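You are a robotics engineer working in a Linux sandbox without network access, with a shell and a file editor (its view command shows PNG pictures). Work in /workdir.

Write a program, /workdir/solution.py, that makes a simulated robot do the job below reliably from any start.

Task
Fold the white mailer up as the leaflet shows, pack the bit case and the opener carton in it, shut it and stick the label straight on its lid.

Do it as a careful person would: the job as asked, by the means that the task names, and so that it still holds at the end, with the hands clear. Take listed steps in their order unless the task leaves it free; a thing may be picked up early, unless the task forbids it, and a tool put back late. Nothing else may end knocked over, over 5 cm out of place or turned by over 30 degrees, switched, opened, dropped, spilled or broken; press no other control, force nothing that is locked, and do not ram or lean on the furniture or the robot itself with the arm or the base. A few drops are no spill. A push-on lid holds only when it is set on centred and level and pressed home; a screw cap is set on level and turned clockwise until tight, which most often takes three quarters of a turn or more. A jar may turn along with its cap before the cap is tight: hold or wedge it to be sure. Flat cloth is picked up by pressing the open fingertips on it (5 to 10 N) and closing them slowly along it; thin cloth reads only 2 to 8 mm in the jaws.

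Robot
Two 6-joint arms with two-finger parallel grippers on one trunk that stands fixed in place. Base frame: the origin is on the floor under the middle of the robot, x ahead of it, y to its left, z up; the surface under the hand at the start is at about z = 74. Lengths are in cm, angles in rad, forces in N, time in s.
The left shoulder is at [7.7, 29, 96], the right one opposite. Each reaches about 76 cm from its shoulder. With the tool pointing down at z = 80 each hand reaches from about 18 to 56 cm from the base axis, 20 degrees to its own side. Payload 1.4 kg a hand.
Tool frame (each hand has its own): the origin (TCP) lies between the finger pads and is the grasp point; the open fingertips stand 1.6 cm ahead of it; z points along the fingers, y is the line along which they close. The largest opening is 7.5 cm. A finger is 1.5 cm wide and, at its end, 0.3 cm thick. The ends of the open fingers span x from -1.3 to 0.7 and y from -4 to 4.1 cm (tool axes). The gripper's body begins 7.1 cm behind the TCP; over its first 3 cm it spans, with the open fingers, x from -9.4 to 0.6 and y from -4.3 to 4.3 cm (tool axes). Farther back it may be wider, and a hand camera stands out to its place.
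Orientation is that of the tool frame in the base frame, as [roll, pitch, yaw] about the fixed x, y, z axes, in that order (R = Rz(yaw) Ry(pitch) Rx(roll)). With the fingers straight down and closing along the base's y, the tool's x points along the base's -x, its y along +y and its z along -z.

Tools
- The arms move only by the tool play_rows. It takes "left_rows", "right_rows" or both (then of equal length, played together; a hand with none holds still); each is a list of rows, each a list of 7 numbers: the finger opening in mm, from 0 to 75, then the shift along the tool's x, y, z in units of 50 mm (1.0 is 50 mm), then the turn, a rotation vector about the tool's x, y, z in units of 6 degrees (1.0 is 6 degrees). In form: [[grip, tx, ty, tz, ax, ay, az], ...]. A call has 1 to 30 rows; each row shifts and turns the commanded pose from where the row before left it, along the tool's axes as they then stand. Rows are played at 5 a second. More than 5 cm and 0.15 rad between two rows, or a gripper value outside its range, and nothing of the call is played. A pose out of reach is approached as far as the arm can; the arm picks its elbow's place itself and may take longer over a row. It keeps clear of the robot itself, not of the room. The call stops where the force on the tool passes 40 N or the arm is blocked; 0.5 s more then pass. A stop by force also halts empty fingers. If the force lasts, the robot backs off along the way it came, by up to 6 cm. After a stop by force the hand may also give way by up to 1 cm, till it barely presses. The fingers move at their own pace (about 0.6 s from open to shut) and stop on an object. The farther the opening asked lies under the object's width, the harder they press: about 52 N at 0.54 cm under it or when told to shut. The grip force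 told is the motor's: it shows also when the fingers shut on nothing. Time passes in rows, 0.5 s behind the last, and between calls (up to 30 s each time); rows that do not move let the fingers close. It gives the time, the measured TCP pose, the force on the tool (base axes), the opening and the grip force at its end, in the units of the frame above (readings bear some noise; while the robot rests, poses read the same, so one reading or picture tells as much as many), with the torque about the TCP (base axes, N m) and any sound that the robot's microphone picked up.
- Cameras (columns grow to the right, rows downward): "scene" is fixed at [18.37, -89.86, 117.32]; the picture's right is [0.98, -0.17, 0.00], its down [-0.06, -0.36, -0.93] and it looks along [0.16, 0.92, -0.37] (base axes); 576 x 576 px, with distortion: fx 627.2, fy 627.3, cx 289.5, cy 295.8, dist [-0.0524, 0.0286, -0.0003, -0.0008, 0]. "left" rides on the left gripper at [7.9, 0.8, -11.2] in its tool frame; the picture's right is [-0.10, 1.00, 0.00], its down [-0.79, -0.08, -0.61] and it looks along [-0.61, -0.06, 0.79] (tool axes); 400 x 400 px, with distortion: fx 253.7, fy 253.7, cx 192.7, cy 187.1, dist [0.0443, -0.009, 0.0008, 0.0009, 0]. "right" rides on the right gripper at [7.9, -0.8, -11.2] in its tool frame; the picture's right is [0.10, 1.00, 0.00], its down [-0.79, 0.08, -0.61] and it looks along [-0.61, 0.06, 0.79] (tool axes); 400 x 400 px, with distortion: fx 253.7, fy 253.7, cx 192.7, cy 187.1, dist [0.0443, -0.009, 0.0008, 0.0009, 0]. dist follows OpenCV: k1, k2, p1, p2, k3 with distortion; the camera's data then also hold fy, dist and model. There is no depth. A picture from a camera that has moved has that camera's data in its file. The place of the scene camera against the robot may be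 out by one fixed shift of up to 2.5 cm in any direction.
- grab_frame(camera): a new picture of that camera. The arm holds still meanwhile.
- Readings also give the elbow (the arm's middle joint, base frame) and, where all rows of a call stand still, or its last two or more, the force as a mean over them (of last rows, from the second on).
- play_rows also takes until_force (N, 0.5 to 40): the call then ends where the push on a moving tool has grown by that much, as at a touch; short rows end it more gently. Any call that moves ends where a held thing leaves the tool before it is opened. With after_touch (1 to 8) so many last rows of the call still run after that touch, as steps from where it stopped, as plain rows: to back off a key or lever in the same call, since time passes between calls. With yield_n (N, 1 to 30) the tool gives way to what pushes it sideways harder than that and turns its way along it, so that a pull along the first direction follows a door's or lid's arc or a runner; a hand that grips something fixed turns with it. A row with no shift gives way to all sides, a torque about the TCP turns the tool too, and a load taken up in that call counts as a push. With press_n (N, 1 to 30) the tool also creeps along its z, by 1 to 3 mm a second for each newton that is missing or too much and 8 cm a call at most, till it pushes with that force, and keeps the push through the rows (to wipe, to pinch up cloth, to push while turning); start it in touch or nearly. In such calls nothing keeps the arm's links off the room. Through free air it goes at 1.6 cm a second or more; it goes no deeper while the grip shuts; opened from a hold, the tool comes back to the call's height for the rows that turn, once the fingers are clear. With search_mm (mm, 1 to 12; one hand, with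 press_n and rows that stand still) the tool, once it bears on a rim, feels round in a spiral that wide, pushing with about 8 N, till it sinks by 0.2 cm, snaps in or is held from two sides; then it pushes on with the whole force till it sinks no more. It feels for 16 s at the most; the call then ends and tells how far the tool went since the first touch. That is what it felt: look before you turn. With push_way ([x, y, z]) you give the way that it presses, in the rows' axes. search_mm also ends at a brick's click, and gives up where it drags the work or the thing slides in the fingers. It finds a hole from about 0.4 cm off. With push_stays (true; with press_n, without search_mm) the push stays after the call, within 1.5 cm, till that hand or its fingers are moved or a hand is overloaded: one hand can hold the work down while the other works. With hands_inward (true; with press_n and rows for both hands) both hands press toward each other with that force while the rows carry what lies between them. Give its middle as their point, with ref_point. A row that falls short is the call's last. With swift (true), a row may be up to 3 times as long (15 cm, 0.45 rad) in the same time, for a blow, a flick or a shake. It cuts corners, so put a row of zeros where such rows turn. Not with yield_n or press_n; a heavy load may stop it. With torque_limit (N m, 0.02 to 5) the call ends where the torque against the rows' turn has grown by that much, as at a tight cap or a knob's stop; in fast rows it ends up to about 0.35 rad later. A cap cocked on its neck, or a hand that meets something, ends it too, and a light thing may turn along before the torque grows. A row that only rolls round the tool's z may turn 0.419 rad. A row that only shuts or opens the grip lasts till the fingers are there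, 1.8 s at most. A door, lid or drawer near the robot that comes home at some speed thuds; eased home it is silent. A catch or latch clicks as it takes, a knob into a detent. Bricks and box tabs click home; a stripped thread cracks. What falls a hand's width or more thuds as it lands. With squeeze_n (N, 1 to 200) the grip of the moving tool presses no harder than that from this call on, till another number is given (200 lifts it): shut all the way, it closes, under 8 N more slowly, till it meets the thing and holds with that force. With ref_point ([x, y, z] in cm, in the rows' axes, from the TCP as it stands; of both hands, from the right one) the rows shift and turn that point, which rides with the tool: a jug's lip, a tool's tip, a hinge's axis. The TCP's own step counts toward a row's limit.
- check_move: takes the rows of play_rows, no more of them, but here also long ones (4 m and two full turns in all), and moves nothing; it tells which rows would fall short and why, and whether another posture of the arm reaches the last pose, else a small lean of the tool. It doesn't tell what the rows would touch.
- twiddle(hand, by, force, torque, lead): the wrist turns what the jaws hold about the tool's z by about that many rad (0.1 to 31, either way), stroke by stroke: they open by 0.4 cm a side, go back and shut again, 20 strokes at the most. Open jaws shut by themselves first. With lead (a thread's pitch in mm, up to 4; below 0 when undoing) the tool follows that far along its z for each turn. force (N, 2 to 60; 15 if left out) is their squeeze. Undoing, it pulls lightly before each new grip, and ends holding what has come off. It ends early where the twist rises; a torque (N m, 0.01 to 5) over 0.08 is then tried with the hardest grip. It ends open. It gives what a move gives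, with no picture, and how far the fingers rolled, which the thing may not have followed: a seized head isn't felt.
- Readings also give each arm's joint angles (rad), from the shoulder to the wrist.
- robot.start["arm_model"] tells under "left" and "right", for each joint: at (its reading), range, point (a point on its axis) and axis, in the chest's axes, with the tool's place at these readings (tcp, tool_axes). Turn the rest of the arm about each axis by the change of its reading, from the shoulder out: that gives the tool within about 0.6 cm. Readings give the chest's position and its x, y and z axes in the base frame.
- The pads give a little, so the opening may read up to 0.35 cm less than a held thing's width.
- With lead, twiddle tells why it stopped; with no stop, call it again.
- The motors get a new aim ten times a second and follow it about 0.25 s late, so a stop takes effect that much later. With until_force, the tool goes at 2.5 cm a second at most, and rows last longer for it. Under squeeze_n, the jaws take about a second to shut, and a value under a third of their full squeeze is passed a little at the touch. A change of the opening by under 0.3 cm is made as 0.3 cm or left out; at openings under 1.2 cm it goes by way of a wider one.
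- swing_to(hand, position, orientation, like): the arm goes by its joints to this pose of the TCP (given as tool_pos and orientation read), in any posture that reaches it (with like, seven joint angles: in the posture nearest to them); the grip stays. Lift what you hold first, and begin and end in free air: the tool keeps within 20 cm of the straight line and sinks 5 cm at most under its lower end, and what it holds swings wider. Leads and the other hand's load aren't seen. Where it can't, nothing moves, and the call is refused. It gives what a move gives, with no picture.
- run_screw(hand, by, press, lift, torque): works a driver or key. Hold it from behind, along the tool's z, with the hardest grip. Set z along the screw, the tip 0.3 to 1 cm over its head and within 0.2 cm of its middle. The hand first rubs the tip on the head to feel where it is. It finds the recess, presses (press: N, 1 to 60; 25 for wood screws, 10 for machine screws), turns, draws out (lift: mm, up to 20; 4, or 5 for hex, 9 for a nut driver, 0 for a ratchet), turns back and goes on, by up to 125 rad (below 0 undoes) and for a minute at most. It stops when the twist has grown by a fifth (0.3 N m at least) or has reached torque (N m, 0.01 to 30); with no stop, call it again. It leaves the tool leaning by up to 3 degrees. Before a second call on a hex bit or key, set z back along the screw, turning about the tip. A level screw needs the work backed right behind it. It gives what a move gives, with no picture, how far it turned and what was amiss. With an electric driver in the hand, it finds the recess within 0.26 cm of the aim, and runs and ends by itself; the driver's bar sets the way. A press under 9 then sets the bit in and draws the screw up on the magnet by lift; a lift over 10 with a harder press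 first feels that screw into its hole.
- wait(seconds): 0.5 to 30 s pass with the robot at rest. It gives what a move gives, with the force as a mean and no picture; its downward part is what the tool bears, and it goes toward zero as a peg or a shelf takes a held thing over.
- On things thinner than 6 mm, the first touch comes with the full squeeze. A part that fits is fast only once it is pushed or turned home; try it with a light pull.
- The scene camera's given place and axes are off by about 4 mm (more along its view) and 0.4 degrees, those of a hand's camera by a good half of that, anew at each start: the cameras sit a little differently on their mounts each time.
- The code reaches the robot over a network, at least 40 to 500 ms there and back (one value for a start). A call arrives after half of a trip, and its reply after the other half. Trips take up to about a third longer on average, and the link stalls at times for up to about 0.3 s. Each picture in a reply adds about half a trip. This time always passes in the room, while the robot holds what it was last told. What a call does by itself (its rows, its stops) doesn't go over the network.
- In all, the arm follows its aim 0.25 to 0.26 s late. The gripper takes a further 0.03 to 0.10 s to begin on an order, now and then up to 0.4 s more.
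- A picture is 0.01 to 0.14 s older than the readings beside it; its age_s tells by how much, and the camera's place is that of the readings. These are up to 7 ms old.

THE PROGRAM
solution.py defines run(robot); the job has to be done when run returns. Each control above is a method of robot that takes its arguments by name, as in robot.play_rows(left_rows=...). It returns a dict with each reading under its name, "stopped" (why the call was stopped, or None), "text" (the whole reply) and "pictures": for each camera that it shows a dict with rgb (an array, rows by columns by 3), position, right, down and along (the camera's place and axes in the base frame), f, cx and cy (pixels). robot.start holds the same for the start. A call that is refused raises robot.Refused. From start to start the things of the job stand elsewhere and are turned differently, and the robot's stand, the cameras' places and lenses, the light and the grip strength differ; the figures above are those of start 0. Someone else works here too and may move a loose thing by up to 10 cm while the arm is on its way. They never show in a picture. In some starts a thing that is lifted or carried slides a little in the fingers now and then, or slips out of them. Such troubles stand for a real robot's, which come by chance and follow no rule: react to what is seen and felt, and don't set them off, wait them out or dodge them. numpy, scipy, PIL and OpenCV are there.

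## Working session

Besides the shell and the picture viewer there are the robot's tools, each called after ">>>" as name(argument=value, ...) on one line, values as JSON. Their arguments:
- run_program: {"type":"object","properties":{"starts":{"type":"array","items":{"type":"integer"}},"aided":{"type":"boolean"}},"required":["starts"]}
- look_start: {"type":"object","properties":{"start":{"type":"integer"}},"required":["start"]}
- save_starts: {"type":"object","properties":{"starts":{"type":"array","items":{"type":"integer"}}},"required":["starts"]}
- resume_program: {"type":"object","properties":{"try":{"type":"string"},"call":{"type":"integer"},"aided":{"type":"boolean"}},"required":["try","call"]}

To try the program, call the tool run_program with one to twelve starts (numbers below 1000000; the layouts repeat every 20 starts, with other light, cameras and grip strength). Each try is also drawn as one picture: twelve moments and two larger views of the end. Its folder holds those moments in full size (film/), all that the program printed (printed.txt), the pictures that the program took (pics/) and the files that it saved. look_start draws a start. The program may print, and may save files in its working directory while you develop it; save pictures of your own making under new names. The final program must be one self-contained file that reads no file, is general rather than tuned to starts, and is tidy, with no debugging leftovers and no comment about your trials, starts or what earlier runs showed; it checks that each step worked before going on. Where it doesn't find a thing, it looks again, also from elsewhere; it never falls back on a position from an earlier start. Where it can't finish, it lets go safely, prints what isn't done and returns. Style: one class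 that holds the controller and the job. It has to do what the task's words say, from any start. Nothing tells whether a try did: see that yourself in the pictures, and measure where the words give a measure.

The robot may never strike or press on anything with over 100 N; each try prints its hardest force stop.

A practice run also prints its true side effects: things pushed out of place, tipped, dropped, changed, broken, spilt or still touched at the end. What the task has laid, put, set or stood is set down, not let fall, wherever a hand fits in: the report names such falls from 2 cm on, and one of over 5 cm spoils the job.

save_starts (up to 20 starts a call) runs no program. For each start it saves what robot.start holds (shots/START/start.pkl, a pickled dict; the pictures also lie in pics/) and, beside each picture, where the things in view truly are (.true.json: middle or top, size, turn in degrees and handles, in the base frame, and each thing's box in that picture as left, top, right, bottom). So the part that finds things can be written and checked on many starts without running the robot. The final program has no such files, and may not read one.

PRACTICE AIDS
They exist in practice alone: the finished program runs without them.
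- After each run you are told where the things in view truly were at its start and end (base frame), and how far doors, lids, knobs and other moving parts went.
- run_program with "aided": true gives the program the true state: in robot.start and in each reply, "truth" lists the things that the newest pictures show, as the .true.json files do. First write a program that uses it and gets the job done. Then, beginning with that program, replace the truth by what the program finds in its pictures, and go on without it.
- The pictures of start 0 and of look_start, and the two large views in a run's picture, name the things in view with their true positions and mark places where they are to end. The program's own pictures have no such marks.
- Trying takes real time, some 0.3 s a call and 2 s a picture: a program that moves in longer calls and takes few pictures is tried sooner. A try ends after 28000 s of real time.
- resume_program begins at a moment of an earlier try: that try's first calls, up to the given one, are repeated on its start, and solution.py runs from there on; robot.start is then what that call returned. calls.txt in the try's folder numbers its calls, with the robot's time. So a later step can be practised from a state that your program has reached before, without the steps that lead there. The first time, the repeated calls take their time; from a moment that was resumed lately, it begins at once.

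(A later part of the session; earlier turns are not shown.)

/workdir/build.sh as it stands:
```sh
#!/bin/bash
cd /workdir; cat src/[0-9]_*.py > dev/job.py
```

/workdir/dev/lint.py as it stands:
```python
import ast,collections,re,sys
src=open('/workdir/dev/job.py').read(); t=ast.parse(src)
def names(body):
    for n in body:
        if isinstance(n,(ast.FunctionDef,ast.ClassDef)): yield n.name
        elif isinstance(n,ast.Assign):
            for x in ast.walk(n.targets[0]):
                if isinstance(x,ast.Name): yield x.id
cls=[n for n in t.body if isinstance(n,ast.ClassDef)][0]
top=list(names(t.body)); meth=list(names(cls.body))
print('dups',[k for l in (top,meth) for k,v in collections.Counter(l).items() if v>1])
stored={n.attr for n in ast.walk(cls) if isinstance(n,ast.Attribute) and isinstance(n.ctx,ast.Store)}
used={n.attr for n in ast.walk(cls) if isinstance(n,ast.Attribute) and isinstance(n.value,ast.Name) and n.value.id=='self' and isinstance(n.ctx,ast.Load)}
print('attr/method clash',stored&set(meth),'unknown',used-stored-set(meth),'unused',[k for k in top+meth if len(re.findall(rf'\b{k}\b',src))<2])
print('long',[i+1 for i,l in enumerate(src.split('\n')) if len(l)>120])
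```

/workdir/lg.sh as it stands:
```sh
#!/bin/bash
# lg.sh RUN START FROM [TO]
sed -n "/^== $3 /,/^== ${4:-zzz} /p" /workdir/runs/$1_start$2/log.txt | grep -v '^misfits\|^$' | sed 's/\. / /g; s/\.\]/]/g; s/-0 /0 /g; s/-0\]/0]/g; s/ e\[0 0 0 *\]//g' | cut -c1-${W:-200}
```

>>> run_program(starts=[214,228,224,300,301,302], aided=true)

```text
start 214: the program ran to its end; ended at 1028 s after 550 calls; force stops 0; side effects: none; picture: runs/150_start214/film.png
truly, at the start (base frame, cm): white mailer middle [27.5, -1.0, 74.1], turned -116.0 degrees; bit case middle [28.3, 39.4, 74.9], turned 137.0 degrees; white mailer inside top [27.8, -1.2, 74.3], turned -116.0 degrees; opener carton middle [44.1, 27.5, 74.9], turned 78.0 degrees; label middle [41.5, -29.1, 81.5], turned -100.0 degrees; white mailer left inner wall middle [36.0, 16.5, 74.1], turned to 0.0 degrees (shut 90.0, open 0.0); white mailer back wall middle [35.2, -4.7, 74.1], turned to -0.0 degrees (shut 90.0, open 0.0); white mailer left wall top middle [34.5, 13.4, 74.1], turned to 0.0 degrees (shut 90.0, open 0.0); white mailer right back ear middle [30.0, -14.9, 74.1], turned to 0.0 degrees (shut 90.0, open 0.0); white mailer left outer wall middle [33.0, 10.2, 74.1], turned to -0.0 degrees (shut 90.0, open 0.0); white mailer right outer wall middle [22.0, -12.2, 74.1], turned to -0.0 degrees (shut 90.0, open 0.0); white mailer lid middle [42.7, -8.4, 74.1], turned to -0.0 degrees (shut 90.0, open 0.0); white mailer right lid wing middle [38.1, -17.9, 74.1], turned to 0.0 degrees (shut 90.0, open 0.0); white mailer left front ear middle [24.9, 12.9, 74.1], turned to -0.0 degrees (shut 90.0, open 0.0); white mailer right wall top middle [20.5, -15.4, 74.1], turned to 0.0 degrees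 (shut 90.0, open 0.0); white mailer left back ear middle [40.0, 5.5, 74.1], turned to 0.0 degrees (shut 90.0, open 0.0)
truly, at the end (base frame, cm): white mailer middle [38.4, 9.9, 74.1], turned -78.0 degrees; label middle [38.7, 7.9, 80.4], turned -78.0 degrees; white mailer right wall top middle [40.2, 1.0, 80.5], turned to 80.0 degrees (shut 90.0, open 0.0); white mailer left wall top middle [36.5, 18.7, 80.5], turned to 77.9 degrees (shut 90.0, open 0.0); white mailer right outer wall middle [40.3, 0.7, 77.3], turned to 89.6 degrees (shut 90.0, open 0.0); white mailer left outer wall middle [36.4, 19.0, 77.3], turned to 89.7 degrees (shut 90.0, open 0.0); white mailer right inner wall middle [40.1, 1.4, 77.5], turned to 99.3 degrees (shut 90.0, open 0.0); white mailer right front ear middle [37.2, 0.4, 77.2], turned to 89.5 degrees (shut 90.0, open 0.0); white mailer left inner wall middle [36.6, 18.3, 77.5], turned to 101.3 degrees (shut 90.0, open 0.0); white mailer left lid wing middle [37.0, 17.6, 77.9], turned to 98.6 degrees (shut 90.0, open 0.0); label feeder middle [45.8, -29.8, 77.7], turned -100.0 degrees; white mailer lid middle [38.5, 9.9, 80.2], turned to 92.3 degrees (shut 90.0, open 0.0); white mailer tuck flap middle [33.4, 8.8, 77.2], turned to 87.2 degrees (shut 90.0, open 0.0); white mailer front wall middle [33.0, 8.7, 77.3], turned to 88.8 degrees (shut 90.0, open 0.0); white mailer back wall middle [43.6, 11.0, 77.3], turned to 90.2 degrees (shut 90.0, open 0.0); white mailer leaflet middle [70.6, -7.9, 87.3], turned -99.0 degrees
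truly, parts that move: white mailer left inner wall turns from 90 (shut) to 0 (open) degrees: 0 at the start, 0 to 118.9 on the way, 101.3 at the end; white mailer back wall turns from 90 (shut) to 0 (open) degrees: -0 at the start, -0 to 161.4 on the way, 90.2 at the end; white mailer left wall top turns from 90 (shut) to 0 (open) degrees: 0 at the start, 0 to 80.8 on the way, 77.9 at the end; white mailer right back ear turns from 90 (shut) to 0 (open) degrees: 0 at the start, -73.8 to 154.8 on the way, 89.5 at the end; white mailer left outer wall turns from 90 (shut) to 0 (open) degrees: -0 at the start, -0 to 90.4 on the way, 89.7 at the end; white mailer right outer wall turns from 90 (shut) to 0 (open) degrees: -0 at the start, -0.1 to 90.4 on the way, 89.6 at the end; white mailer lid turns from 90 (shut) to 0 (open) degrees: -0 at the start, -52.4 to 92.4 on the way, 92.3 at the end; white mailer right lid wing turns from 90 (shut) to 0 (open) degrees: 0 at the start, 0 to 164.8 on the way, 95.5 at the end
shove -2.2

start 228: the program ran to its end; ended at 881 s after 542 calls; force stops 0; side effects: none; picture: runs/150_start228/film.png
truly, at the start (base frame, cm): white mailer middle [32.5, -19.2, 74.1], turned -97.0 degrees; bit case middle [27.9, 25.7, 74.9], turned 101.0 degrees; white mailer inside top [32.9, -19.3, 74.3], turned -97.0 degrees; opener carton middle [44.0, 16.5, 74.9], turned -174.0 degrees; label middle [36.6, -44.3, 81.5], turned -97.0 degrees; white mailer left inner wall middle [34.8, 0.0, 74.1], turned to 0.0 degrees (shut 90.0, open 0.0); white mailer left wall top middle [34.4, -3.4, 74.1], turned to 0.0 degrees (shut 90.0, open 0.0); white mailer left front ear middle [25.5, -6.9, 74.1], turned to -0.0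 degrees (shut 90.0, open 0.0); white mailer right outer wall middle [31.0, -31.6, 74.1], turned to -0.0 degrees (shut 90.0, open 0.0); white mailer left outer wall middle [34.0, -6.8, 74.1], turned to -0.0 degrees (shut 90.0, open 0.0); white mailer front wall middle [24.1, -18.2, 74.1], turned to 0.0 degrees (shut 90.0, open 0.0); white mailer right front ear middle [22.8, -29.5, 74.1], turned to -0.0 degrees (shut 90.0, open 0.0); white mailer right wall top middle [30.6, -35.1, 74.1], turned to 0.0 degrees (shut 90.0, open 0.0); white mailer back wall middle [41.0, -20.2, 74.1], turned to -0.0 degrees (shut 90.0, open 0.0); white mailer right back ear middle [39.5, -31.5, 74.1], turned to 0.0 degrees (shut 90.0, open 0.0); white mailer right inner wall middle [30.2, -38.5, 74.1], turned to 0.0 degrees (shut 90.0, open 0.0)
truly, at the end (base frame, cm): white mailer middle [38.9, 9.1, 74.1], turned -78.0 degrees; label middle [39.4, 7.5, 80.4], turned -78.0 degrees; white mailer right wall top middle [40.9, 0.3, 80.5], turned to 79.8 degrees (shut 90.0, open 0.0); white mailer left wall top middle [37.0, 17.9, 80.5], turned to 79.9 degrees (shut 90.0, open 0.0); white mailer right outer wall middle [40.9, 0.0, 77.3], turned to 89.6 degrees (shut 90.0, open 0.0); white mailer right inner wall middle [40.8, 0.7, 77.5], turned to 99.4 degrees (shut 90.0, open 0.0); white mailer left outer wall middle [36.9, 18.3, 77.3], turned to 89.6 degrees (shut 90.0, open 0.0); white mailer left inner wall middle [37.0, 17.6, 77.5], turned to 99.3 degrees (shut 90.0, open 0.0); white mailer left front ear middle [34.0, 17.3, 77.2], turned to 89.5 degrees (shut 90.0, open 0.0); white mailer lid middle [39.1, 9.2, 80.2], turned to 92.4 degrees (shut 90.0, open 0.0); white mailer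 tuck flap middle [33.9, 8.0, 77.2], turned to 87.0 degrees (shut 90.0, open 0.0); white mailer front wall middle [33.6, 7.9, 77.3], turned to 88.9 degrees (shut 90.0, open 0.0); white mailer back wall middle [44.2, 10.3, 77.3], turned to 90.1 degrees (shut 90.0, open 0.0); white mailer leaflet middle [71.3, -17.9, 87.3], turned -82.0 degrees; label feeder middle [40.9, -44.8, 77.7], turned -97.0 degrees
truly, parts that move: white mailer left inner wall turns from 90 (shut) to 0 (open) degrees: 0 at the start, 0 to 110.6 on the way, 99.3 at the end; white mailer left wall top turns from 90 (shut) to 0 (open) degrees: 0 at the start, 0 to 81.3 on the way, 79.9 at the end; white mailer left front ear turns from 90 (shut) to 0 (open) degrees: -0 at the start, -71 to 137.2 on the way, 89.5 at the end; white mailer right outer wall turns from 90 (shut) to 0 (open) degrees: -0 at the start, -0 to 90.4 on the way, 89.6 at the end; white mailer left outer wall turns from 90 (shut) to 0 (open) degrees: -0 at the start, -0 to 90.4 on the way, 89.6 at the end; white mailer front wall turns from 90 (shut) to 0 (open) degrees: 0 at the start, 0 to 158.8 on the way, 88.9 at the end; white mailer right front ear turns from 90 (shut) to 0 (open) degrees: -0 at the start, -71 to 145.4 on the way, 89.5 at the end; white mailer right wall top turns from 90 (shut) to 0 (open) degrees: 0 at the start, 0 to 90.6 on the way, 79.8 at the end
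shove 2.2
Trying to fold the front wall: the right hand missed the front wall.

start 224: the program ran to its end; ended at 1036 s after 512 calls; force stops 0; side effects: none; picture: runs/150_start224/film.png
truly, at the start (base frame, cm): white mailer middle [34.7, 0.9, 74.1], turned -105.0 degrees; bit case middle [33.6, 46.7, 74.9], turned 90.0 degrees; white mailer inside top [35.1, 0.8, 74.3], turned -105.0 degrees; opener carton middle [45.9, 47.5, 74.9], turned 102.0 degrees; label middle [46.3, -30.7, 81.5], turned -61.0 degrees; white mailer left front ear middle [29.5, 14.1, 74.1], turned to -0.0 degrees (shut 90.0, open 0.0); label feeder middle [50.0, -28.6, 77.7], turned -61.0 degrees; white mailer left wall top middle [38.9, 16.4, 74.1], turned to 0.0 degrees (shut 90.0, open 0.0); white mailer left outer wall middle [38.0, 13.0, 74.1], turned to -0.0 degrees (shut 90.0, open 0.0); white mailer left inner wall middle [39.8, 19.7, 74.1], turned to 0.0 degrees (shut 90.0, open 0.0); white mailer right inner wall middle [29.7, -17.8, 74.1], turned to 0.0 degrees (shut 90.0, open 0.0); white mailer front wall middle [26.5, 3.1, 74.1], turned to 0.0 degrees (shut 90.0, open 0.0); white mailer right wall top middle [30.6, -14.5, 74.1], turned to 0.0 degrees (shut 90.0, open 0.0); white mailer left back ear middle [45.8, 9.7, 74.1], turned to 0.0 degrees (shut 90.0, open 0.0); white mailer right outer wall middle [31.5, -11.1, 74.1], turned to -0.0 degrees (shut 90.0, open 0.0); white mailer right back ear middle [39.9, -12.2, 74.1], turned to 0.0 degrees (shut 90.0, open 0.0)
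truly, at the end (base frame, cm): white mailer middle [39.5, 8.2, 74.1], turned -82.0 degrees; label middle [39.5, 6.9, 80.4], turned -84.0 degrees; white mailer right wall top middle [40.7, -0.7, 80.5], turned to 80.0 degrees (shut 90.0, open 0.0); white mailer left wall top middle [38.3, 17.2, 80.5], turned to 78.8 degrees (shut 90.0, open 0.0); white mailer right outer wall middle [40.8, -1.0, 77.3], turned to 89.6 degrees (shut 90.0, open 0.0); white mailer right inner wall middle [40.7, -0.3, 77.5], turned to 99.3 degrees (shut 90.0, open 0.0); white mailer right lid wing middle [40.7, 0.5, 77.9], turned to 99.5 degrees (shut 90.0, open 0.0); white mailer left outer wall middle [38.3, 17.5, 77.3], turned to 89.7 degrees (shut 90.0, open 0.0); white mailer left inner wall middle [38.4, 16.8, 77.5], turned to 100.4 degrees (shut 90.0, open 0.0); white mailer left lid wing middle [38.6, 16.1, 77.9], turned to 95.9 degrees (shut 90.0, open 0.0); label feeder middle [50.0, -28.6, 77.7], turned -61.0 degrees; white mailer lid middle [39.6, 8.2, 80.2], turned to 91.4 degrees (shut 90.0, open 0.0); white mailer tuck flap middle [34.4, 7.5, 77.2], turned to 88.2 degrees (shut 90.0, open 0.0); white mailer front wall middle [34.1, 7.5, 77.3], turned to 89.3 degrees (shut 90.0, open 0.0); white mailer back wall middle [44.8, 9.0, 77.3], turned to 91.1 degrees (shut 90.0, open 0.0); white mailer leaflet middle [74.2, 19.3, 87.3], turned -86.0 degrees
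truly, parts that move: white mailer left front ear turns from 90 (shut) to 0 (open) degrees: -0 at the start, -68.9 to 144 on the way, 89.5 at the end; white mailer left wall top turns from 90 (shut) to 0 (open) degrees: 0 at the start, 0 to 80.5 on the way, 78.8 at the end; white mailer left outer wall turns from 90 (shut) to 0 (open) degrees: -0 at the start, -0 to 90.4 on the way, 89.7 at the end; white mailer left inner wall turns from 90 (shut) to 0 (open) degrees: 0 at the start, 0 to 110.5 on the way, 100.4 at the end; white mailer right inner wall turns from 90 (shut) to 0 (open) degrees: 0 at the start, 0 to 117.4 on the way, 99.3 at the end; white mailer front wall turns from 90 (shut) to 0 (open) degrees: 0 at the start, 0 to 158.2 on the way, 89.3 at the end; white mailer right wall top turns from 90 (shut) to 0 (open) degrees: 0 at the start, 0 to 89.7 on the way, 80 at the end; white mailer left back ear turns from 90 (shut) to 0 (open) degrees: 0 at the start, -70.9 to 148.7 on the way, 89.5 at the end
shove 2.8
Trying to pack the bit case: the bit case is not seen where it was.

start 300: the program ran to its end; ended at 1062 s after 518 calls; force stops 0; side effects: none; picture: runs/150_start300/film.png
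truly, at the start (base frame, cm): white mailer middle [29.2, -3.4, 74.1], turned -81.0 degrees; bit case middle [27.1, 31.7, 74.9], turned 56.0 degrees; white mailer inside top [29.6, -3.3, 74.3], turned -81.0 degrees; opener carton middle [38.3, 27.7, 74.9], turned 87.0 degrees; label middle [36.3, -43.3, 81.5], turned -115.0 degrees; white mailer left wall top middle [26.8, 12.4, 74.1], turned to 0.0 degrees (shut 90.0, open 0.0); white mailer left inner wall middle [26.3, 15.8, 74.1], turned to 0.0 degrees (shut 90.0, open 0.0); white mailer left outer wall middle [27.3, 9.0, 74.1], turned to -0.0 degrees (shut 90.0, open 0.0); white mailer left back ear middle [35.8, 9.1, 74.1], turned to 0.0 degrees (shut 90.0, open 0.0); white mailer right front ear middle [22.6, -15.9, 74.1], turned to -0.0 degrees (shut 90.0, open 0.0); white mailer front wall middle [20.8, -4.7, 74.1], turned to 0.0 degrees (shut 90.0, open 0.0); white mailer right outer wall middle [31.0, -15.8, 74.1], turned to -0.0 degrees (shut 90.0, open 0.0); white mailer right wall top middle [31.6, -19.2, 74.1], turned to 0.0 degrees (shut 90.0, open 0.0); white mailer left front ear middle [19.2, 6.6, 74.1], turned to -0.0 degrees (shut 90.0, open 0.0); white mailer left lid wing middle [44.4, 9.5, 74.1], turned to 0.0 degrees (shut 90.0, open 0.0); white mailer right back ear middle [39.2, -13.4, 74.1], turned to 0.0 degrees (shut 90.0, open 0.0)
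truly, at the end (base frame, cm): white mailer middle [38.9, 10.4, 74.1], turned -79.0 degrees; label middle [39.5, 8.6, 80.4], turned -79.0 degrees; white mailer right wall top middle [40.7, 1.5, 80.5], turned to 80.1 degrees (shut 90.0, open 0.0); white mailer left wall top middle [37.1, 19.2, 80.5], turned to 79.8 degrees (shut 90.0, open 0.0); white mailer right outer wall middle [40.7, 1.2, 77.3], turned to 89.6 degrees (shut 90.0, open 0.0); white mailer left outer wall middle [37.0, 19.5, 77.3], turned to 89.6 degrees (shut 90.0, open 0.0); white mailer right inner wall middle [40.6, 1.9, 77.5], turned to 99.1 degrees (shut 90.0, open 0.0); white mailer right lid wing middle [40.6, 2.5, 77.9], turned to 94.2 degrees (shut 90.0, open 0.0); white mailer left inner wall middle [37.2, 18.8, 77.5], turned to 99.4 degrees (shut 90.0, open 0.0); white mailer lid middle [38.9, 10.4, 80.2], turned to 91.3 degrees (shut 90.0, open 0.0); white mailer tuck flap middle [33.8, 9.3, 77.2], turned to 88.3 degrees (shut 90.0, open 0.0); white mailer front wall middle [33.5, 9.3, 77.3], turned to 89.2 degrees (shut 90.0, open 0.0); white mailer back wall middle [44.1, 11.4, 77.3], turned to 91.2 degrees (shut 90.0, open 0.0); white mailer leaflet middle [69.3, -0.8, 87.3], turned -84.0 degrees; label feeder middle [40.2, -45.1, 77.7], turned -115.0 degrees
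truly, parts that move: white mailer left wall top turns from 90 (shut) to 0 (open) degrees: 0 at the start, 0 to 83.9 on the way, 79.8 at the end; white mailer left inner wall turns from 90 (shut) to 0 (open) degrees: 0 at the start, 0 to 117.6 on the way, 99.4 at the end; white mailer left outer wall turns from 90 (shut) to 0 (open) degrees: -0 at the start, -0 to 90.4 on the way, 89.6 at the end; white mailer left back ear turns from 90 (shut) to 0 (open) degrees: 0 at the start, -76.6 to 149.1 on the way, 89.5 at the end; white mailer right front ear turns from 90 (shut) to 0 (open) degrees: -0 at the start, -64.8 to 147 on the way, 89.5 at the end; white mailer front wall turns from 90 (shut) to 0 (open) degrees: 0 at the start, 0 to 157 on the way, 89.2 at the end; white mailer right outer wall turns from 90 (shut) to 0 (open) degrees: -0 at the start, -0 to 90.4 on the way, 89.6 at the end; white mailer right wall top turns from 90 (shut) to 0 (open) degrees: 0 at the start, 0 to 90.8 on the way, 80.1 at the end
shove -2.6

start 301: the program ran to its end; ended at 929 s after 572 calls; force stops 0; side effects: none; picture: runs/150_start301/film.png
truly, at the start (base frame, cm): white mailer middle [26.0, -4.1, 74.1], turned -115.0 degrees; bit case middle [33.3, 34.1, 74.9], turned 139.0 degrees; white mailer inside top [26.4, -4.3, 74.3], turned -115.0 degrees; opener carton middle [43.6, 26.9, 74.9], turned 86.0 degrees; label middle [39.2, -40.0, 81.5], turned -74.0 degrees; white mailer back wall middle [33.8, -7.8, 74.1], turned to -0.0 degrees (shut 90.0, open 0.0); white mailer right back ear middle [28.7, -18.0, 74.1], turned to 0.0 degrees (shut 90.0, open 0.0); white mailer lid middle [41.3, -11.4, 74.1], turned to -0.0 degrees (shut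 90.0, open 0.0); white mailer right lid wing middle [36.8, -20.9, 74.1], turned to 0.0 degrees (shut 90.0, open 0.0); white mailer right outer wall middle [20.7, -15.4, 74.1], turned to -0.0 degrees (shut 90.0, open 0.0); white mailer left front ear middle [23.3, 9.8, 74.1], turned to -0.0 degrees (shut 90.0, open 0.0); white mailer left outer wall middle [31.4, 7.2, 74.1], turned to -0.0 degrees (shut 90.0, open 0.0); white mailer right wall top middle [19.2, -18.5, 74.1], turned to 0.0 degrees (shut 90.0, open 0.0); white mailer left wall top middle [32.9, 10.3, 74.1], turned to 0.0 degrees (shut 90.0, open 0.0); white mailer left back ear middle [38.5, 2.5, 74.1], turned to 0.0 degrees (shut 90.0, open 0.0); white mailer left inner wall middle [34.4, 13.4, 74.1], turned to 0.0 degrees (shut 90.0, open 0.0)
truly, at the end (base frame, cm): white mailer middle [38.9, 10.1, 74.1], turned -77.0 degrees; label middle [39.2, 8.1, 80.4], turned -77.0 degrees; white mailer right wall top middle [41.0, 1.3, 80.5], turned to 79.6 degrees (shut 90.0, open 0.0); white mailer left wall top middle [36.9, 18.9, 80.5], turned to 78.4 degrees (shut 90.0, open 0.0); white mailer left outer wall middle [36.8, 19.2, 77.3], turned to 89.7 degrees (shut 90.0, open 0.0); white mailer right outer wall middle [41.1, 1.0, 77.3], turned to 89.6 degrees (shut 90.0, open 0.0); white mailer left inner wall middle [36.9, 18.5, 77.5], turned to 100.8 degrees (shut 90.0, open 0.0); white mailer right inner wall middle [40.9, 1.7, 77.5], turned to 99.6 degrees (shut 90.0, open 0.0); white mailer right lid wing middle [41.0, 2.4, 77.9], turned to 94.5 degrees (shut 90.0, open 0.0); white mailer left lid wing middle [37.3, 17.8, 77.9], turned to 99.2 degrees (shut 90.0, open 0.0); white mailer lid middle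 [39.0, 10.1, 80.2], turned to 92.1 degrees (shut 90.0, open 0.0); white mailer tuck flap middle [34.0, 8.9, 77.2], turned to 87.4 degrees (shut 90.0, open 0.0); white mailer front wall middle [33.7, 8.9, 77.3], turned to 90.1 degrees (shut 90.0, open 0.0); white mailer back wall middle [44.2, 11.3, 77.3], turned to 90.4 degrees (shut 90.0, open 0.0); white mailer leaflet middle [70.5, -6.5, 87.3], turned -82.0 degrees; label feeder middle [43.3, -38.8, 77.7], turned -74.0 degrees
truly, parts that move: white mailer back wall turns from 90 (shut) to 0 (open) degrees: -0 at the start, -0 to 162.2 on the way, 90.4 at the end; white mailer right back ear turns from 90 (shut) to 0 (open) degrees: 0 at the start, -76.2 to 154 on the way, 89.5 at the end; white mailer lid turns from 90 (shut) to 0 (open) degrees: -0 at the start, -54.4 to 92.2 on the way, 92.1 at the end; white mailer right lid wing turns from 90 (shut) to 0 (open) degrees: 0 at the start, 0 to 163.9 on the way, 94.5 at the end; white mailer right outer wall turns from 90 (shut) to 0 (open) degrees: -0 at the start, -0 to 90.4 on the way, 89.6 at the end; white mailer left front ear turns from 90 (shut) to 0 (open) degrees: -0 at the start, -71.3 to 140.5 on the way, 89.5 at the end; white mailer left outer wall turns from 90 (shut) to 0 (open) degrees: -0 at the start, -0 to 90.4 on the way, 89.7 at the end; white mailer right wall top turns from 90 (shut) to 0 (open) degrees: 0 at the start, 0 to 89 on the way, 79.6 at the end
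shove -2.5
Trying to make room: the bit case is not seen where it was.

start 302: the program ran to its end; ended at 1116 s after 579 calls; force stops 0; side effects: none; picture: runs/150_start302/film.png
truly, at the start (base frame, cm): white mailer middle [30.3, -7.4, 74.1], turned -85.0 degrees; bit case middle [33.3, 30.1, 74.9], turned -5.0 degrees; white mailer inside top [30.7, -7.3, 74.3], turned -85.0 degrees; opener carton middle [50.4, 23.4, 74.9], turned 141.0 degrees; label middle [44.4, -43.2, 81.5], turned -68.0 degrees; white mailer right outer wall middle [31.4, -19.8, 74.1], turned to -0.0 degrees (shut 90.0, open 0.0); white mailer front wall middle [21.9, -8.1, 74.1], turned to 0.0 degrees (shut 90.0, open 0.0); white mailer back wall middle [38.9, -6.6, 74.1], turned to -0.0 degrees (shut 90.0, open 0.0); white mailer right front ear middle [22.9, -19.4, 74.1], turned to -0.0 degrees (shut 90.0, open 0.0); white mailer right back ear middle [39.7, -18.0, 74.1], turned to 0.0 degrees (shut 90.0, open 0.0); white mailer right wall top middle [31.7, -23.3, 74.1], turned to 0.0 degrees (shut 90.0, open 0.0); white mailer right inner wall middle [32.0, -26.7, 74.1], turned to 0.0 degrees (shut 90.0, open 0.0); white mailer left outer wall middle [29.3, 5.1, 74.1], turned to -0.0 degrees (shut 90.0, open 0.0); white mailer left inner wall middle [28.7, 12.0, 74.1], turned to 0.0 degrees (shut 90.0, open 0.0); white mailer left wall top middle [29.0, 8.6, 74.1], turned to 0.0 degrees (shut 90.0, open 0.0); white mailer left front ear middle [21.0, 3.3, 74.1], turned to -0.0 degrees (shut 90.0, open 0.0)
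truly, at the end (base frame, cm): white mailer middle [39.6, 11.4, 74.1], turned -76.0 degrees; label middle [39.6, 9.4, 80.4], turned -77.0 degrees; white mailer left wall top middle [37.4, 20.2, 80.5], turned to 79.2 degrees (shut 90.0, open 0.0); white mailer right wall top middle [41.7, 2.6, 80.5], turned to 79.8 degrees (shut 90.0, open 0.0); white mailer left outer wall middle [37.4, 20.5, 77.3], turned to 89.7 degrees (shut 90.0, open 0.0); white mailer right outer wall middle [41.8, 2.3, 77.3], turned to 89.6 degrees (shut 90.0, open 0.0); white mailer left inner wall middle [37.5, 19.8, 77.5], turned to 100.0 degrees (shut 90.0, open 0.0); white mailer right inner wall middle [41.7, 3.0, 77.5], turned to 99.4 degrees (shut 90.0, open 0.0); white mailer right front ear middle [38.8, 1.9, 77.2], turned to 89.5 degrees (shut 90.0, open 0.0); white mailer left lid wing middle [37.8, 19.0, 77.9], turned to 99.6 degrees (shut 90.0, open 0.0); white mailer right lid wing middle [41.6, 3.8, 77.9], turned to 98.4 degrees (shut 90.0, open 0.0); white mailer lid middle [39.6, 11.4, 80.2], turned to 91.3 degrees (shut 90.0, open 0.0); white mailer tuck flap middle [34.6, 10.2, 77.2], turned to 88.3 degrees (shut 90.0, open 0.0); white mailer front wall middle [34.3, 10.1, 77.3], turned to 89.0 degrees (shut 90.0, open 0.0); white mailer back wall middle [44.8, 12.7, 77.3], turned to 91.2 degrees (shut 90.0, open 0.0); white mailer leaflet middle [75.7, -9.0, 87.3], turned -102.0 degrees
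truly, parts that move: white mailer right outer wall turns from 90 (shut) to 0 (open) degrees: -0 at the start, -0 to 90.4 on the way, 89.6 at the end; white mailer front wall turns from 90 (shut) to 0 (open) degrees: 0 at the start, 0 to 159 on the way, 89 at the end; white mailer back wall turns from 90 (shut) to 0 (open) degrees: -0 at the start, -0 to 162.2 on the way, 91.2 at the end; white mailer right front ear turns from 90 (shut) to 0 (open) degrees: -0 at the start, -71.6 to 146.9 on the way, 89.5 at the end; white mailer right back ear turns from 90 (shut) to 0 (open) degrees: 0 at the start, -76.2 to 145.5 on the way, 89.5 at the end; white mailer right wall top turns from 90 (shut) to 0 (open) degrees: 0 at the start, 0 to 90 on the way, 79.8 at the end; white mailer right inner wall turns from 90 (shut) to 0 (open) degrees: 0 at the start, 0 to 109.7 on the way, 99.4 at the end; white mailer left outer wall turns from 90 (shut) to 0 (open) degrees: -0 at the start, -0 to 90.4 on the way, 89.7 at the end
shove -2.8
Trying to fold the wings: the opener carton has slid under a wing.
```

```bash
cd /workdir && cp dev/final_140.py solution.py && for s in 214 228 224 300 301 302; do echo "-- $s $(head -1 runs/150_start$s/printed.txt)"; grep -h "INSIDE\|FAIL\|LABEL" runs/150_start$s/log.txt | sed "s/array//g" | cut -c1-150; done
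```

```text
-- 214 shove -2.2
INSIDE 437 {'b': -1.8, 'o': 0.1} true {'b': ([-0.3, -1.6, -2.1]), 'o': ([-0.1,  0.3, -2.1])}
INSIDE 452 {'b': -0.0, 'o': 2.0} true {'b': ([-0.2,  0.2, -0.1]), 'o': ([-0. ,  2. , -0.1])}
INSIDE 467 {'b': -0.0, 'o': -0.1} true {'b': ([-0.2,  0.2, -0.1]), 'o': ([ 0.2,  0.1, -0.1])}
INSIDE 485 {'b': -0.2, 'o': -0.1} true {'b': ([-0.5,  0.3,  0.2]), 'o': ([-0.1,  0.1,  0.2])}
LABEL [-0.1 -2.   6.4] 0.4 3
LABEL [-0.1 -2.   6.4] 0.4 3
-- 228 shove 2.2
!!!! FAIL fold the front wall the right hand missed the front wall ['fold_front_wall:1470', 'raise_front_wall:1458']
INSIDE 429 {'b': 2.6, 'o': -0.3} true {'b': ([-0.4,  2.4,  0.9]), 'o': ([-0.4, -0.1,  0.9])}
INSIDE 444 {'b': 0.6, 'o': -1.8} true {'b': ([-0.3,  0.8,  1.2]), 'o': ([-0.2, -1.8,  1.2])}
INSIDE 459 {'b': 0.3, 'o': -0.1} true {'b': ([-0.3,  0.8,  1.2]), 'o': ([ 0.1,  0.1, -0.8])}
INSIDE 477 {'b': 0.1, 'o': -0.2} true {'b': ([-0.5,  0.7,  3. ]), 'o': ([-0.1,  0.1,  0. ])}
LABEL [ 0.1 -1.7  6.4] -0.5 3
LABEL [ 0.1 -1.7  6.4] -0.5 3
-- 224 shove 2.8
!!!! FAIL pack the bit case the bit case is not seen where it was ['pack:1698', 'pick:1244', 'watch:1239']
INSIDE 399 {'b': 3.2, 'o': -0.1} true {'b': ([-0.5,  3.5, -1. ]), 'o': ([-0.2,  0.2, -2. ])}
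INSIDE 414 {'b': 1.1, 'o': -1.9} true {'b': ([-0.1,  1.3, -1.4]), 'o': ([-0.1, -1.8, -0.4])}
INSIDE 429 {'b': 1.0, 'o': -0.2} true {'b': ([-0.1,  1.3, -1.4]), 'o': ([ 0.1,  0.1, -0.4])}
INSIDE 447 {'b': 0.9, 'o': -0.2} true {'b': ([-0.5,  1.4, -1.2]), 'o': ([-0.1,  0.1,  0.8])}
LABEL [-0.2 -1.3  6.4] -1.6 3
LABEL [-0.2 -1.3  6.4] -1.6 3
-- 300 shove -2.6
INSIDE 405 {'b': -2.8, 'o': -0.7} true {'b': ([-0.3, -2.2,  1.3]), 'o': ([-0.3, -0.3,  1.3])}
INSIDE 420 {'b': 0.1, 'o': 2.3} true {'b': ([-0.1,  0.3, -0. ]), 'o': ([-0. ,  2.2, -0. ])}
INSIDE 435 {'b': 0.1, 'o': -0.2} true {'b': ([-0.1,  0.3, -0. ]), 'o': ([-0.,  0., -0.])}
INSIDE 453 {'b': -0.3, 'o': -0.6} true {'b': ([-0.3,  0.2,  0.2]), 'o': ([-0.2, -0.1,  0.2])}
LABEL [ 0.2 -1.9  6.4] -0.4 3
LABEL [ 0.2 -1.9  6.4] -0.4 3
-- 301 shove -2.5
!!!! FAIL make room the bit case is not seen where it was ['clear_table:1293', 'pick:1244', 'watch:1239']
INSIDE 459 {'b': -2.8, 'o': -0.0} true {'b': ([-0.6, -2.2,  0.2]), 'o': ([-0.5,  0.1,  0.2])}
INSIDE 474 {'b': -0.1, 'o': 2.3} true {'b': ([-0.1,  0. ,  0.9]), 'o': ([-0.1,  2.2,  0.9])}
INSIDE 489 {'b': -0.1, 'o': 0.1} true {'b': ([-0. ,  0. ,  0.9]), 'o': ([ 0.3, -0. ,  0.9])}
INSIDE 507 {'b': -0.2, 'o': -0.0} true {'b': ([-0.2,  0. ,  0. ]), 'o': ([ 0.1, -0. ,  0. ])}
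LABEL [-0.2 -2.   6.4] -0.3 3
LABEL [-0.2 -2.   6.4] -0.3 3
-- 302 shove -2.8
INSIDE 404 {'b': -3.0, 'o': -0.0} true {'b': ([-0.3, -2.6,  1. ]), 'o': ([-0.5,  0.1,  3. ])}
INSIDE 419 {'b': -1.7, 'o': 2.3} true {'b': ([-0.2, -0.3, -1. ]), 'o': ([-0.4,  2.3,  0. ])}
INSIDE 434 {'b': -0.4, 'o': 0.2} true {'b': ([-0.2, -0.3, -1. ]), 'o': ([0.1, 0.2, 0. ])}
INSIDE 452 {'b': 0.9, 'o': -1.9} true {'b': ([-0.4,  0.9, -0.3]), 'o': ([ 0.1, -1.8,  0.7])}
!!!! FAIL fold the wings the opener carton has slid under a wing ['fold_wings:1806']
INSIDE 481 {'b': 1.0, 'o': -1.7} true {'b': ([-0.6,  0.9, -1.2]), 'o': ([-0.1, -1.8, -0.2])}
INSIDE 496 {'b': 0.8, 'o': -0.5} true {'b': ([-0.6,  0.8, -0.1]), 'o': ([-0.1, -0.4,  0.9])}
INSIDE 514 {'b': 0.8, 'o': -0.5} true {'b': ([-0.8,  0.9, -0.8]), 'o': ([-0.3, -0.4,  0.2])}
LABEL [-0.5 -1.9  6.4] -0.9 3
LABEL [-0.5 -1.9  6.4] -0.9 3
```

```bash
cd /workdir && ./lg.sh 150 228 front left | head -32 | cut -c1-230
```

```text
== front call 161
162 [236] take_lid:1379 L[7.2 6.5 12.2] e[0.1 0 -0.1] F[-7 1 0] o5.0 | box[-0.1  0.1 -0.1]
163 [238] take_lid:1380 L[7.2 6.5 12.2] e[0.1 0 -0.1] F[-5 1 0] o0.2 | lid -24 Lwing 5
164 [241] raise_front_wall:1451 R[-9.5 -5 5.3] F[1 0 4] o7.48 
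165 [242] raise_front_wall:1452 R[-9.5 -5.1 3.2] e[-0.1 -0.1 0 ] F[0 0 3] o7.48 
166 [243] raise_front_wall:1453 L[7.3 6.5 18.6] e[0.1 0 -0.4] F[1 0 -2] o0.2 | back 81 lid -27 box[ 0.1  1.8 -3.4]t15
167 [244] raise_front_wall:1454 R[-7 -5 3.5] e[-0.3 0 -0.1] F[-3 0 4] o7.45 | front 2 back 84 lid -30 Rfe 3 box[ 1   1.9 -2.9]t17
168 [246] raise_front_wall:1455 L[7.2 6.2 13.4] e[0.1 -0.3 0.4] F[1 1 4] o0.2 | back 97 lid -28 Router 3 box[ 0.1  1.2 -2.5]t3
169 [247] raise_front_wall:1457 R[-7.1 -5.1 3.1] e[-0.1 -0.1 -0.1] F[0 -1 2] o4.96 | box[ 0.1  1.2 -2.5]t3
170 [248] raise_front_wall:1457 R[-7.5 -5.1 2.8] e[-0.1 -0.1 0 ] F[1 -1 3] o2.48 | box[ 0.1  1.2 -2.5]t3
171 [250] raise_front_wall:1457 R[-7.8 -5.1 2.3] e[0 -0.1 -0.1] F[1 0 3] o0.0 | box[ 0.1  1.2 -2.5]t3
172 [250] raise_front_wall:1458 R[-7.8 -5.1 2.3] e[-0.1 -0.1 -0.1] F[1 -1 3] o0.0 | box[ 0.1  1.2 -2.5]t3
!!!! FAIL fold the front wall the right hand missed the front wall ['fold_front_wall:1470', 'raise_front_wall:1458']
174 [251] back_out:1069 L[7.2 6.2 13.4] F[-6 0 1] o0.2 | box[ 0   1.1 -2.5]t3
175 [252] back_out:1071 L[7.2 6.2 13.4] F[0 -1 0] o2.72 | back 94 Lwing 11 Rfe 1 Router 0
176 [254] back_out:1074 L[8.1 12.8 15.5] e[0.1 -0.1 0 ] F[-6 0 -1] o2.72 
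177 [255] back_out:1069 R[-7.8 -5.3 2.3] e[0 -0.2 0 ] F[-1 -1 0] o0.0 
178 [256] back_out:1071 R[-7.8 -5.3 2.3] e[0.1 -0.2 0 ] F[0 0 0] o0.0 
179 [258] back_out:1074 R[-12.4 -8.3 14.8] e[0 -0.1 -0.2] F[0 0 -2] o0.0 
180 [260] review:1992 L[-1 21.1 14.8] e[0 0.1 -0.2] F[4 0 0] o7.48 R[-1.1 -21.2 15.1] e[-0.1 -0.2 0.1] F[-4 0 0] o7.51 
183 LOOK review:1993 [39.9 4.5 6.2] w0.02 437/520 ERR [0.1 0 0.3] 
184 [263] take_lid:1378 L[7.1 17.7 14.4] e[0 0.2 0 ] F[-6 -1 -1] o7.48 | box[-0.1 0  -0.3]
185 [266] take_lid:1379 L[7 6.5 12.5] e[0 0 0.2] F[1 0 0] o7.48 
186 [267] take_lid:1380 L[6.9 6.4 12.5] e[-0.2 -0.1 0.2] F[4 0 3] o0.24 | lid -26 Lwing 5 box[-0.2  0  -1 ]
187 [270] raise_front_wall:1451 R[-9.6 -4.8 5.5] e[-0.1 0.2 0.1] F[-1 0 4] o7.51 | back 96
188 [271] raise_front_wall:1452 R[-9.6 -5 3.1] e[-0.1 0 -0.1] F[0 0 3] o7.51 
189 [273] raise_front_wall:1453 L[7.1 6.4 18.9] e[0 -0.1 -0.2] F[-2 0 -3] o0.2 | back 81 box[ 0.6 -0.1 -1.3]t16
190 [274] raise_front_wall:1454 R[-6.8 -5.2 3.4] e[-0.1 -0.2 -0.2] F[-1 0 -4] o7.51 | box[ 0.7 -0.1 -1.3]t17
191 [276] raise_front_wall:1455 L[7.4 6.3 13.4] e[0.3 -0.2 0.3] F[1 0 1] o0.2 | back 102 lid -28 box[ 1.2 -0.2 -1.4]t2
192 [277] raise_front_wall:1457 R[-7.2 -5.2 3 ] e[-0.1 -0.2 -0.2] F[-1 0 2] o5.0 | back 107 box[ 1.5 -0.2 -0.7]t5
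193 [278] raise_front_wall:1457 R[-7.5 -5.2 2.6] e[-0.1 -0.2 -0.2] F[0 -1 2] o2.52 | back 110 lid -29 box[ 1.6 -0.2 -0.9]t8
194 [279] raise_front_wall:1457 R[-7.3 -4.7 3.1] e[0.5 0.3 0.7] F[0 0 4] o0.27 | front 40 back 100 lid -26 box[ 1.2  0.3 -0.7]t1
```

```bash
cd /workdir && ./build.sh && python3 dev/lint.py && cp dev/job.py solution.py && diff dev/final_140.py solution.py | head -170; grep -n "open(\|pickle\|truth\|import" solution.py
```

```text
dups []
attr/method clash set() unknown set() unused ['__init__']
long []
532,538c532,540
< def carton_offset(shots, box):
<     """How far left of its place the opener carton lies in the box; 0 unless the shots show both its ends."""
<     size, ys = SIZES['opener carton'], np.arange(-8.5, 8.5, 0.1)
<     top = np.broadcast_arrays(np.arange(-4, 4, 0.1)[:, None], ys, LEVELS['opener carton'] + size[2])
<     points = to_base(box, np.stack(top, -1))
<     seen = ys[np.any([(sample(shot['green'], project(shot, points)) < ORANGE).sum(0) > 8 for shot in shots], 0)]
<     return (seen[0] + seen[-1]) / 2 - PACKING_PLACE[1] if len(seen) and seen[-1] - seen[0] > size[0] - 1.2 else 0
---
> def packed_offset(shot, box, name):
>     """How far left of its place a packed item lies: where a bar of its length best covers its colour; 0 if hidden."""
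>     size, ys = SIZES[name], np.arange(-8.5, 8.5, 0.1)
>     top = np.broadcast_arrays(np.arange(-4.5, 3, 0.1)[:, None], ys, LEVELS[name] + size[2])
>     green = np.nan_to_num(sample(shot['green'], project(shot, to_base(box, np.stack(top, -1)))))
>     colour, count = cv2.blur(green if name == 'bit case' else -green, (5, 1)).max(0), round(10 * size[0])
>     first = np.convolve(colour, np.ones(count), 'valid').argmax()
>     bar = np.arange(first, first + count)
>     return ys[bar].mean() - PACKING_PLACE[1] if colour[bar].mean() > np.delete(colour, bar).mean() + 0.035 else 0
851a854
> TO_FRONT, FRONT_VIEW = ((-6, 18, 22), -45, 10, 0), ((-8, 0, 21), 0, 0, 0)
859a863,865
> # How far a packed item may lie off its place before a lid wing comes down on it.
> PLAY = {'bit case': 1.8, 'opener carton': 1.1}
> 
881c887
<         self.items = {}
---
>         self.items, self.lost_at = {}, ORIGIN
883c889
<         self.clicks = self.carton_offset = 0
---
>         self.clicks = 0
1064,1065c1070,1071
<         if 0.1 < self.opening(hand) < 5:
<             self.set_grip(10 * self.opening(hand) + 25, hand, squeeze_n=200)
---
>         pinching = 0.1 < self.opening(hand) < 5
>         self.set_grip(10 * self.opening(hand) + 25 if pinching else self.grips[hand], hand, squeeze_n=200)
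1127d1132
<                 self.carton_offset = carton_offset(shots, self.box)
1222,1223c1227,1235
<         """Grip the item and lift it a little. Returns the tool axes, and the target frame for that grip."""
<         def check():
---
>         """Grip the item and lift it a little. Returns the tool axes, and the target frame for that grip.
> 
>         On its way down the hand watches whether the item is moved. Glare can feign that, so an item that is
>         found again just where it was lost is taken without watching.
>         """
>         def unmoved(frame):
>             return (np.abs(wrap(frame - item, 180)) < (1.2, 1.2, 10)).all()
> 
>         def watch():
1225,1226c1237,1239
<             self.expect(seen and seen[1] < 2.4 and (np.abs(wrap(seen[0] - item, 180)) < (1.2, 1.2, 10)).all(),
<                         f'the {name} has moved')
---
>             if not (seen and seen[1] < 2.4 and unmoved(seen[0]) or unmoved(self.lost_at)):
>                 self.lost_at = item
>                 self.expect(False, f'the {name} is not seen where it was')
1231c1244
<         check()
---
>         watch()
1233c1246
<         check()
---
>         watch()
1337c1350
<         """Lift the lid by its wing till it stays off the table, then swing it upright on a finger and pinch it."""
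---
>         """Swing the lid upright on a finger and pinch it; a flat lid is first lifted by its wing, so that it gapes."""
1341c1354,1356
<         self.fly(LEFT, under(15.5, 17, 7), under(15.5, 16, 1.5), grip=75)
---
>         first, wing = max(np.mean(self.lid_angles()) - 15, 12), self.folds['left wing']
>         approach = [shifted(lid_lift(first), y=11, z=2)] if first > 12 else [under(15.5, 17, 7), under(15.5, 16, 1.5)]
>         self.fly(LEFT, *approach, grip=75)
1344,1349c1359,1364
<         wing = self.folds['left wing']
<         self.go(LEFT, under(15.5, 15, 0.3), under(17, wing_reach(wing), 0.3), step=0.7)
<         self.go(LEFT, *[lid_lift(angle, wing=wing) for angle in range(6, 49, 6)], step=2)
<         self.wait(2)
<         self.go(LEFT, *[lid_lift(angle, wing=wing) for angle in (40, 30, 20, 10, 4)], lid_lift(4), step=2)
<         self.go(LEFT, *[lid_lift(angle) for angle in (*range(12, 67, 9), 75, 85, 96)], step=2)
---
>         if first == 12:
>             self.go(LEFT, under(15.5, 15, 0.3), under(17, wing_reach(wing), 0.3), step=0.7)
>             self.go(LEFT, *[lid_lift(angle, wing=wing) for angle in range(6, 49, 6)], step=2)
>             self.wait(2)
>             self.go(LEFT, *[lid_lift(angle, wing=wing) for angle in (40, 30, 20, 10, 4)], lid_lift(4), step=2)
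>         self.go(LEFT, *[lid_lift(angle) for angle in (*np.arange(first, 67, 9), 75, 85, 96)], step=2)
1352c1367
<         self.expect(self.holds(LEFT), 'the left hand missed the lid')
---
>         self.pinch(LEFT, 'the lid')
1384,1390c1399,1406
<         if self.folds['back'] < 35:
<             if self.folds['back'] < 6:
<                 self.centre()
<                 for radius in (2.6, 2.1, 1.7):
<                     if self.folds['left wing'] < 10:
<                         self.lift_wing(radius)
<                 self.expect(self.folds['left wing'] >= 10, 'the wing slips off the finger')
---
>         back, lid = self.lid_angles()
>         if back < 6:
>             self.centre()
>             for radius in (2.6, 2.1, 1.7):
>                 if self.folds['left wing'] < 10:
>                     self.lift_wing(radius)
>             self.expect(self.folds['left wing'] >= 10, 'the wing slips off the finger')
>         if self.slack(LEFT, [lid_pinch(back, lid)], self.box) < 0.1:
1393d1408
<             back, lid = self.lid_angles()
1443c1458
<         self.expect(self.holds(RIGHT), 'the right hand missed the front wall')
---
>         self.pinch(RIGHT, 'the front wall')
1695,1697c1710,1719
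<     def centre_carton(self):
<         """Take the packed carton by its sides and shift it to the middle, where the lid's wings pass its ends."""
<         name, place, axes = 'opener carton', self.packing_place(), tool(0, 22)
---
>     def look_inside(self):
>         """How far left of its place each item lies. The case shows under the carton only from the front."""
>         self.fly(LEFT, sided(LEFT, *TO_FRONT), sided(LEFT, *FRONT_VIEW), grip=75)
>         shot = self.shoot(LEFT)
>         self.go(LEFT, sided(LEFT, *TO_FRONT), sided(LEFT, *LOOKOUT), step=4, free=True)
>         return {name: packed_offset(shot, self.box, name) for name in ITEMS}
> 
>     def centre_item(self, name, offset):
>         """Take a packed item by its sides and shift it to the middle, where the lid's wings pass its ends."""
>         place, axes = self.packing_place(), tool(0, 22)
1700c1722
<             return vec(-share * self.carton_offset, 0, LEVELS[name] + z), axes
---
>             return vec(-share * offset, 0, LEVELS[name] + z), axes
1704,1709c1726,1731
<         self.fly(LEFT, *approach, way(0, 6), grip=66, frame=place)
<         seen = spot(self.shoot(LEFT), name, LEVELS[name])
<         self.expect(seen and abs(wrap(seen[0][2] - place[2], 180)) < 20, f'the {name} does not lie along the box')
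<         carton = vec(*to_base(place, to_frame(place, (*seen[0][:2], TABLE)) * EY)[:2], place[2])
<         carton[2] += wrap(seen[0][2] - place[2], 180)
<         self.go(LEFT, way(0.5, 6), way(0.5, 0.7), step=0.5, frame=carton, until_force=15)
---
>         self.fly(LEFT, *approach, (8 * EZ, axes), grip=66, frame=place)
>         seen = spot(self.shoot(LEFT), 'opener carton', LEVELS['opener carton'])
>         self.expect(seen and abs(wrap(seen[0][2] - place[2], 180)) < 20, 'the items do not lie along the box')
>         pile = vec(*to_base(place, to_frame(place, (*seen[0][:2], TABLE)) * EY)[:2], place[2])
>         pile[2] += wrap(seen[0][2] - place[2], 180)
>         self.go(LEFT, way(0.5, 6), way(0.5, 0.7), step=0.5, frame=pile, until_force=15)
1776,1777c1798,1802
<         if abs(self.carton_offset) > 0.8:
<             self.centre_carton()
---
>         offsets = self.look_inside()
>         for name in 2 * list(ITEMS):
>             if abs(offsets[name]) > PLAY[name] - 0.3:
>                 self.centre_item(name, offsets[name])
>                 offsets = self.look_inside()
1780c1805,1806
<         self.expect(abs(self.carton_offset) < 1.1, 'the opener carton has slid under a wing')
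---
>         for name, offset in self.look_inside().items():
>             self.expect(abs(offset) < PLAY[name], f'the {name} has slid under a wing')
8:import contextlib
9:import itertools
11:import cv2
12:import numpy as np
13:from scipy.ndimage import map_coordinates
14:from scipy.optimize import least_squares
15:from scipy.spatial.transform import Rotation
```

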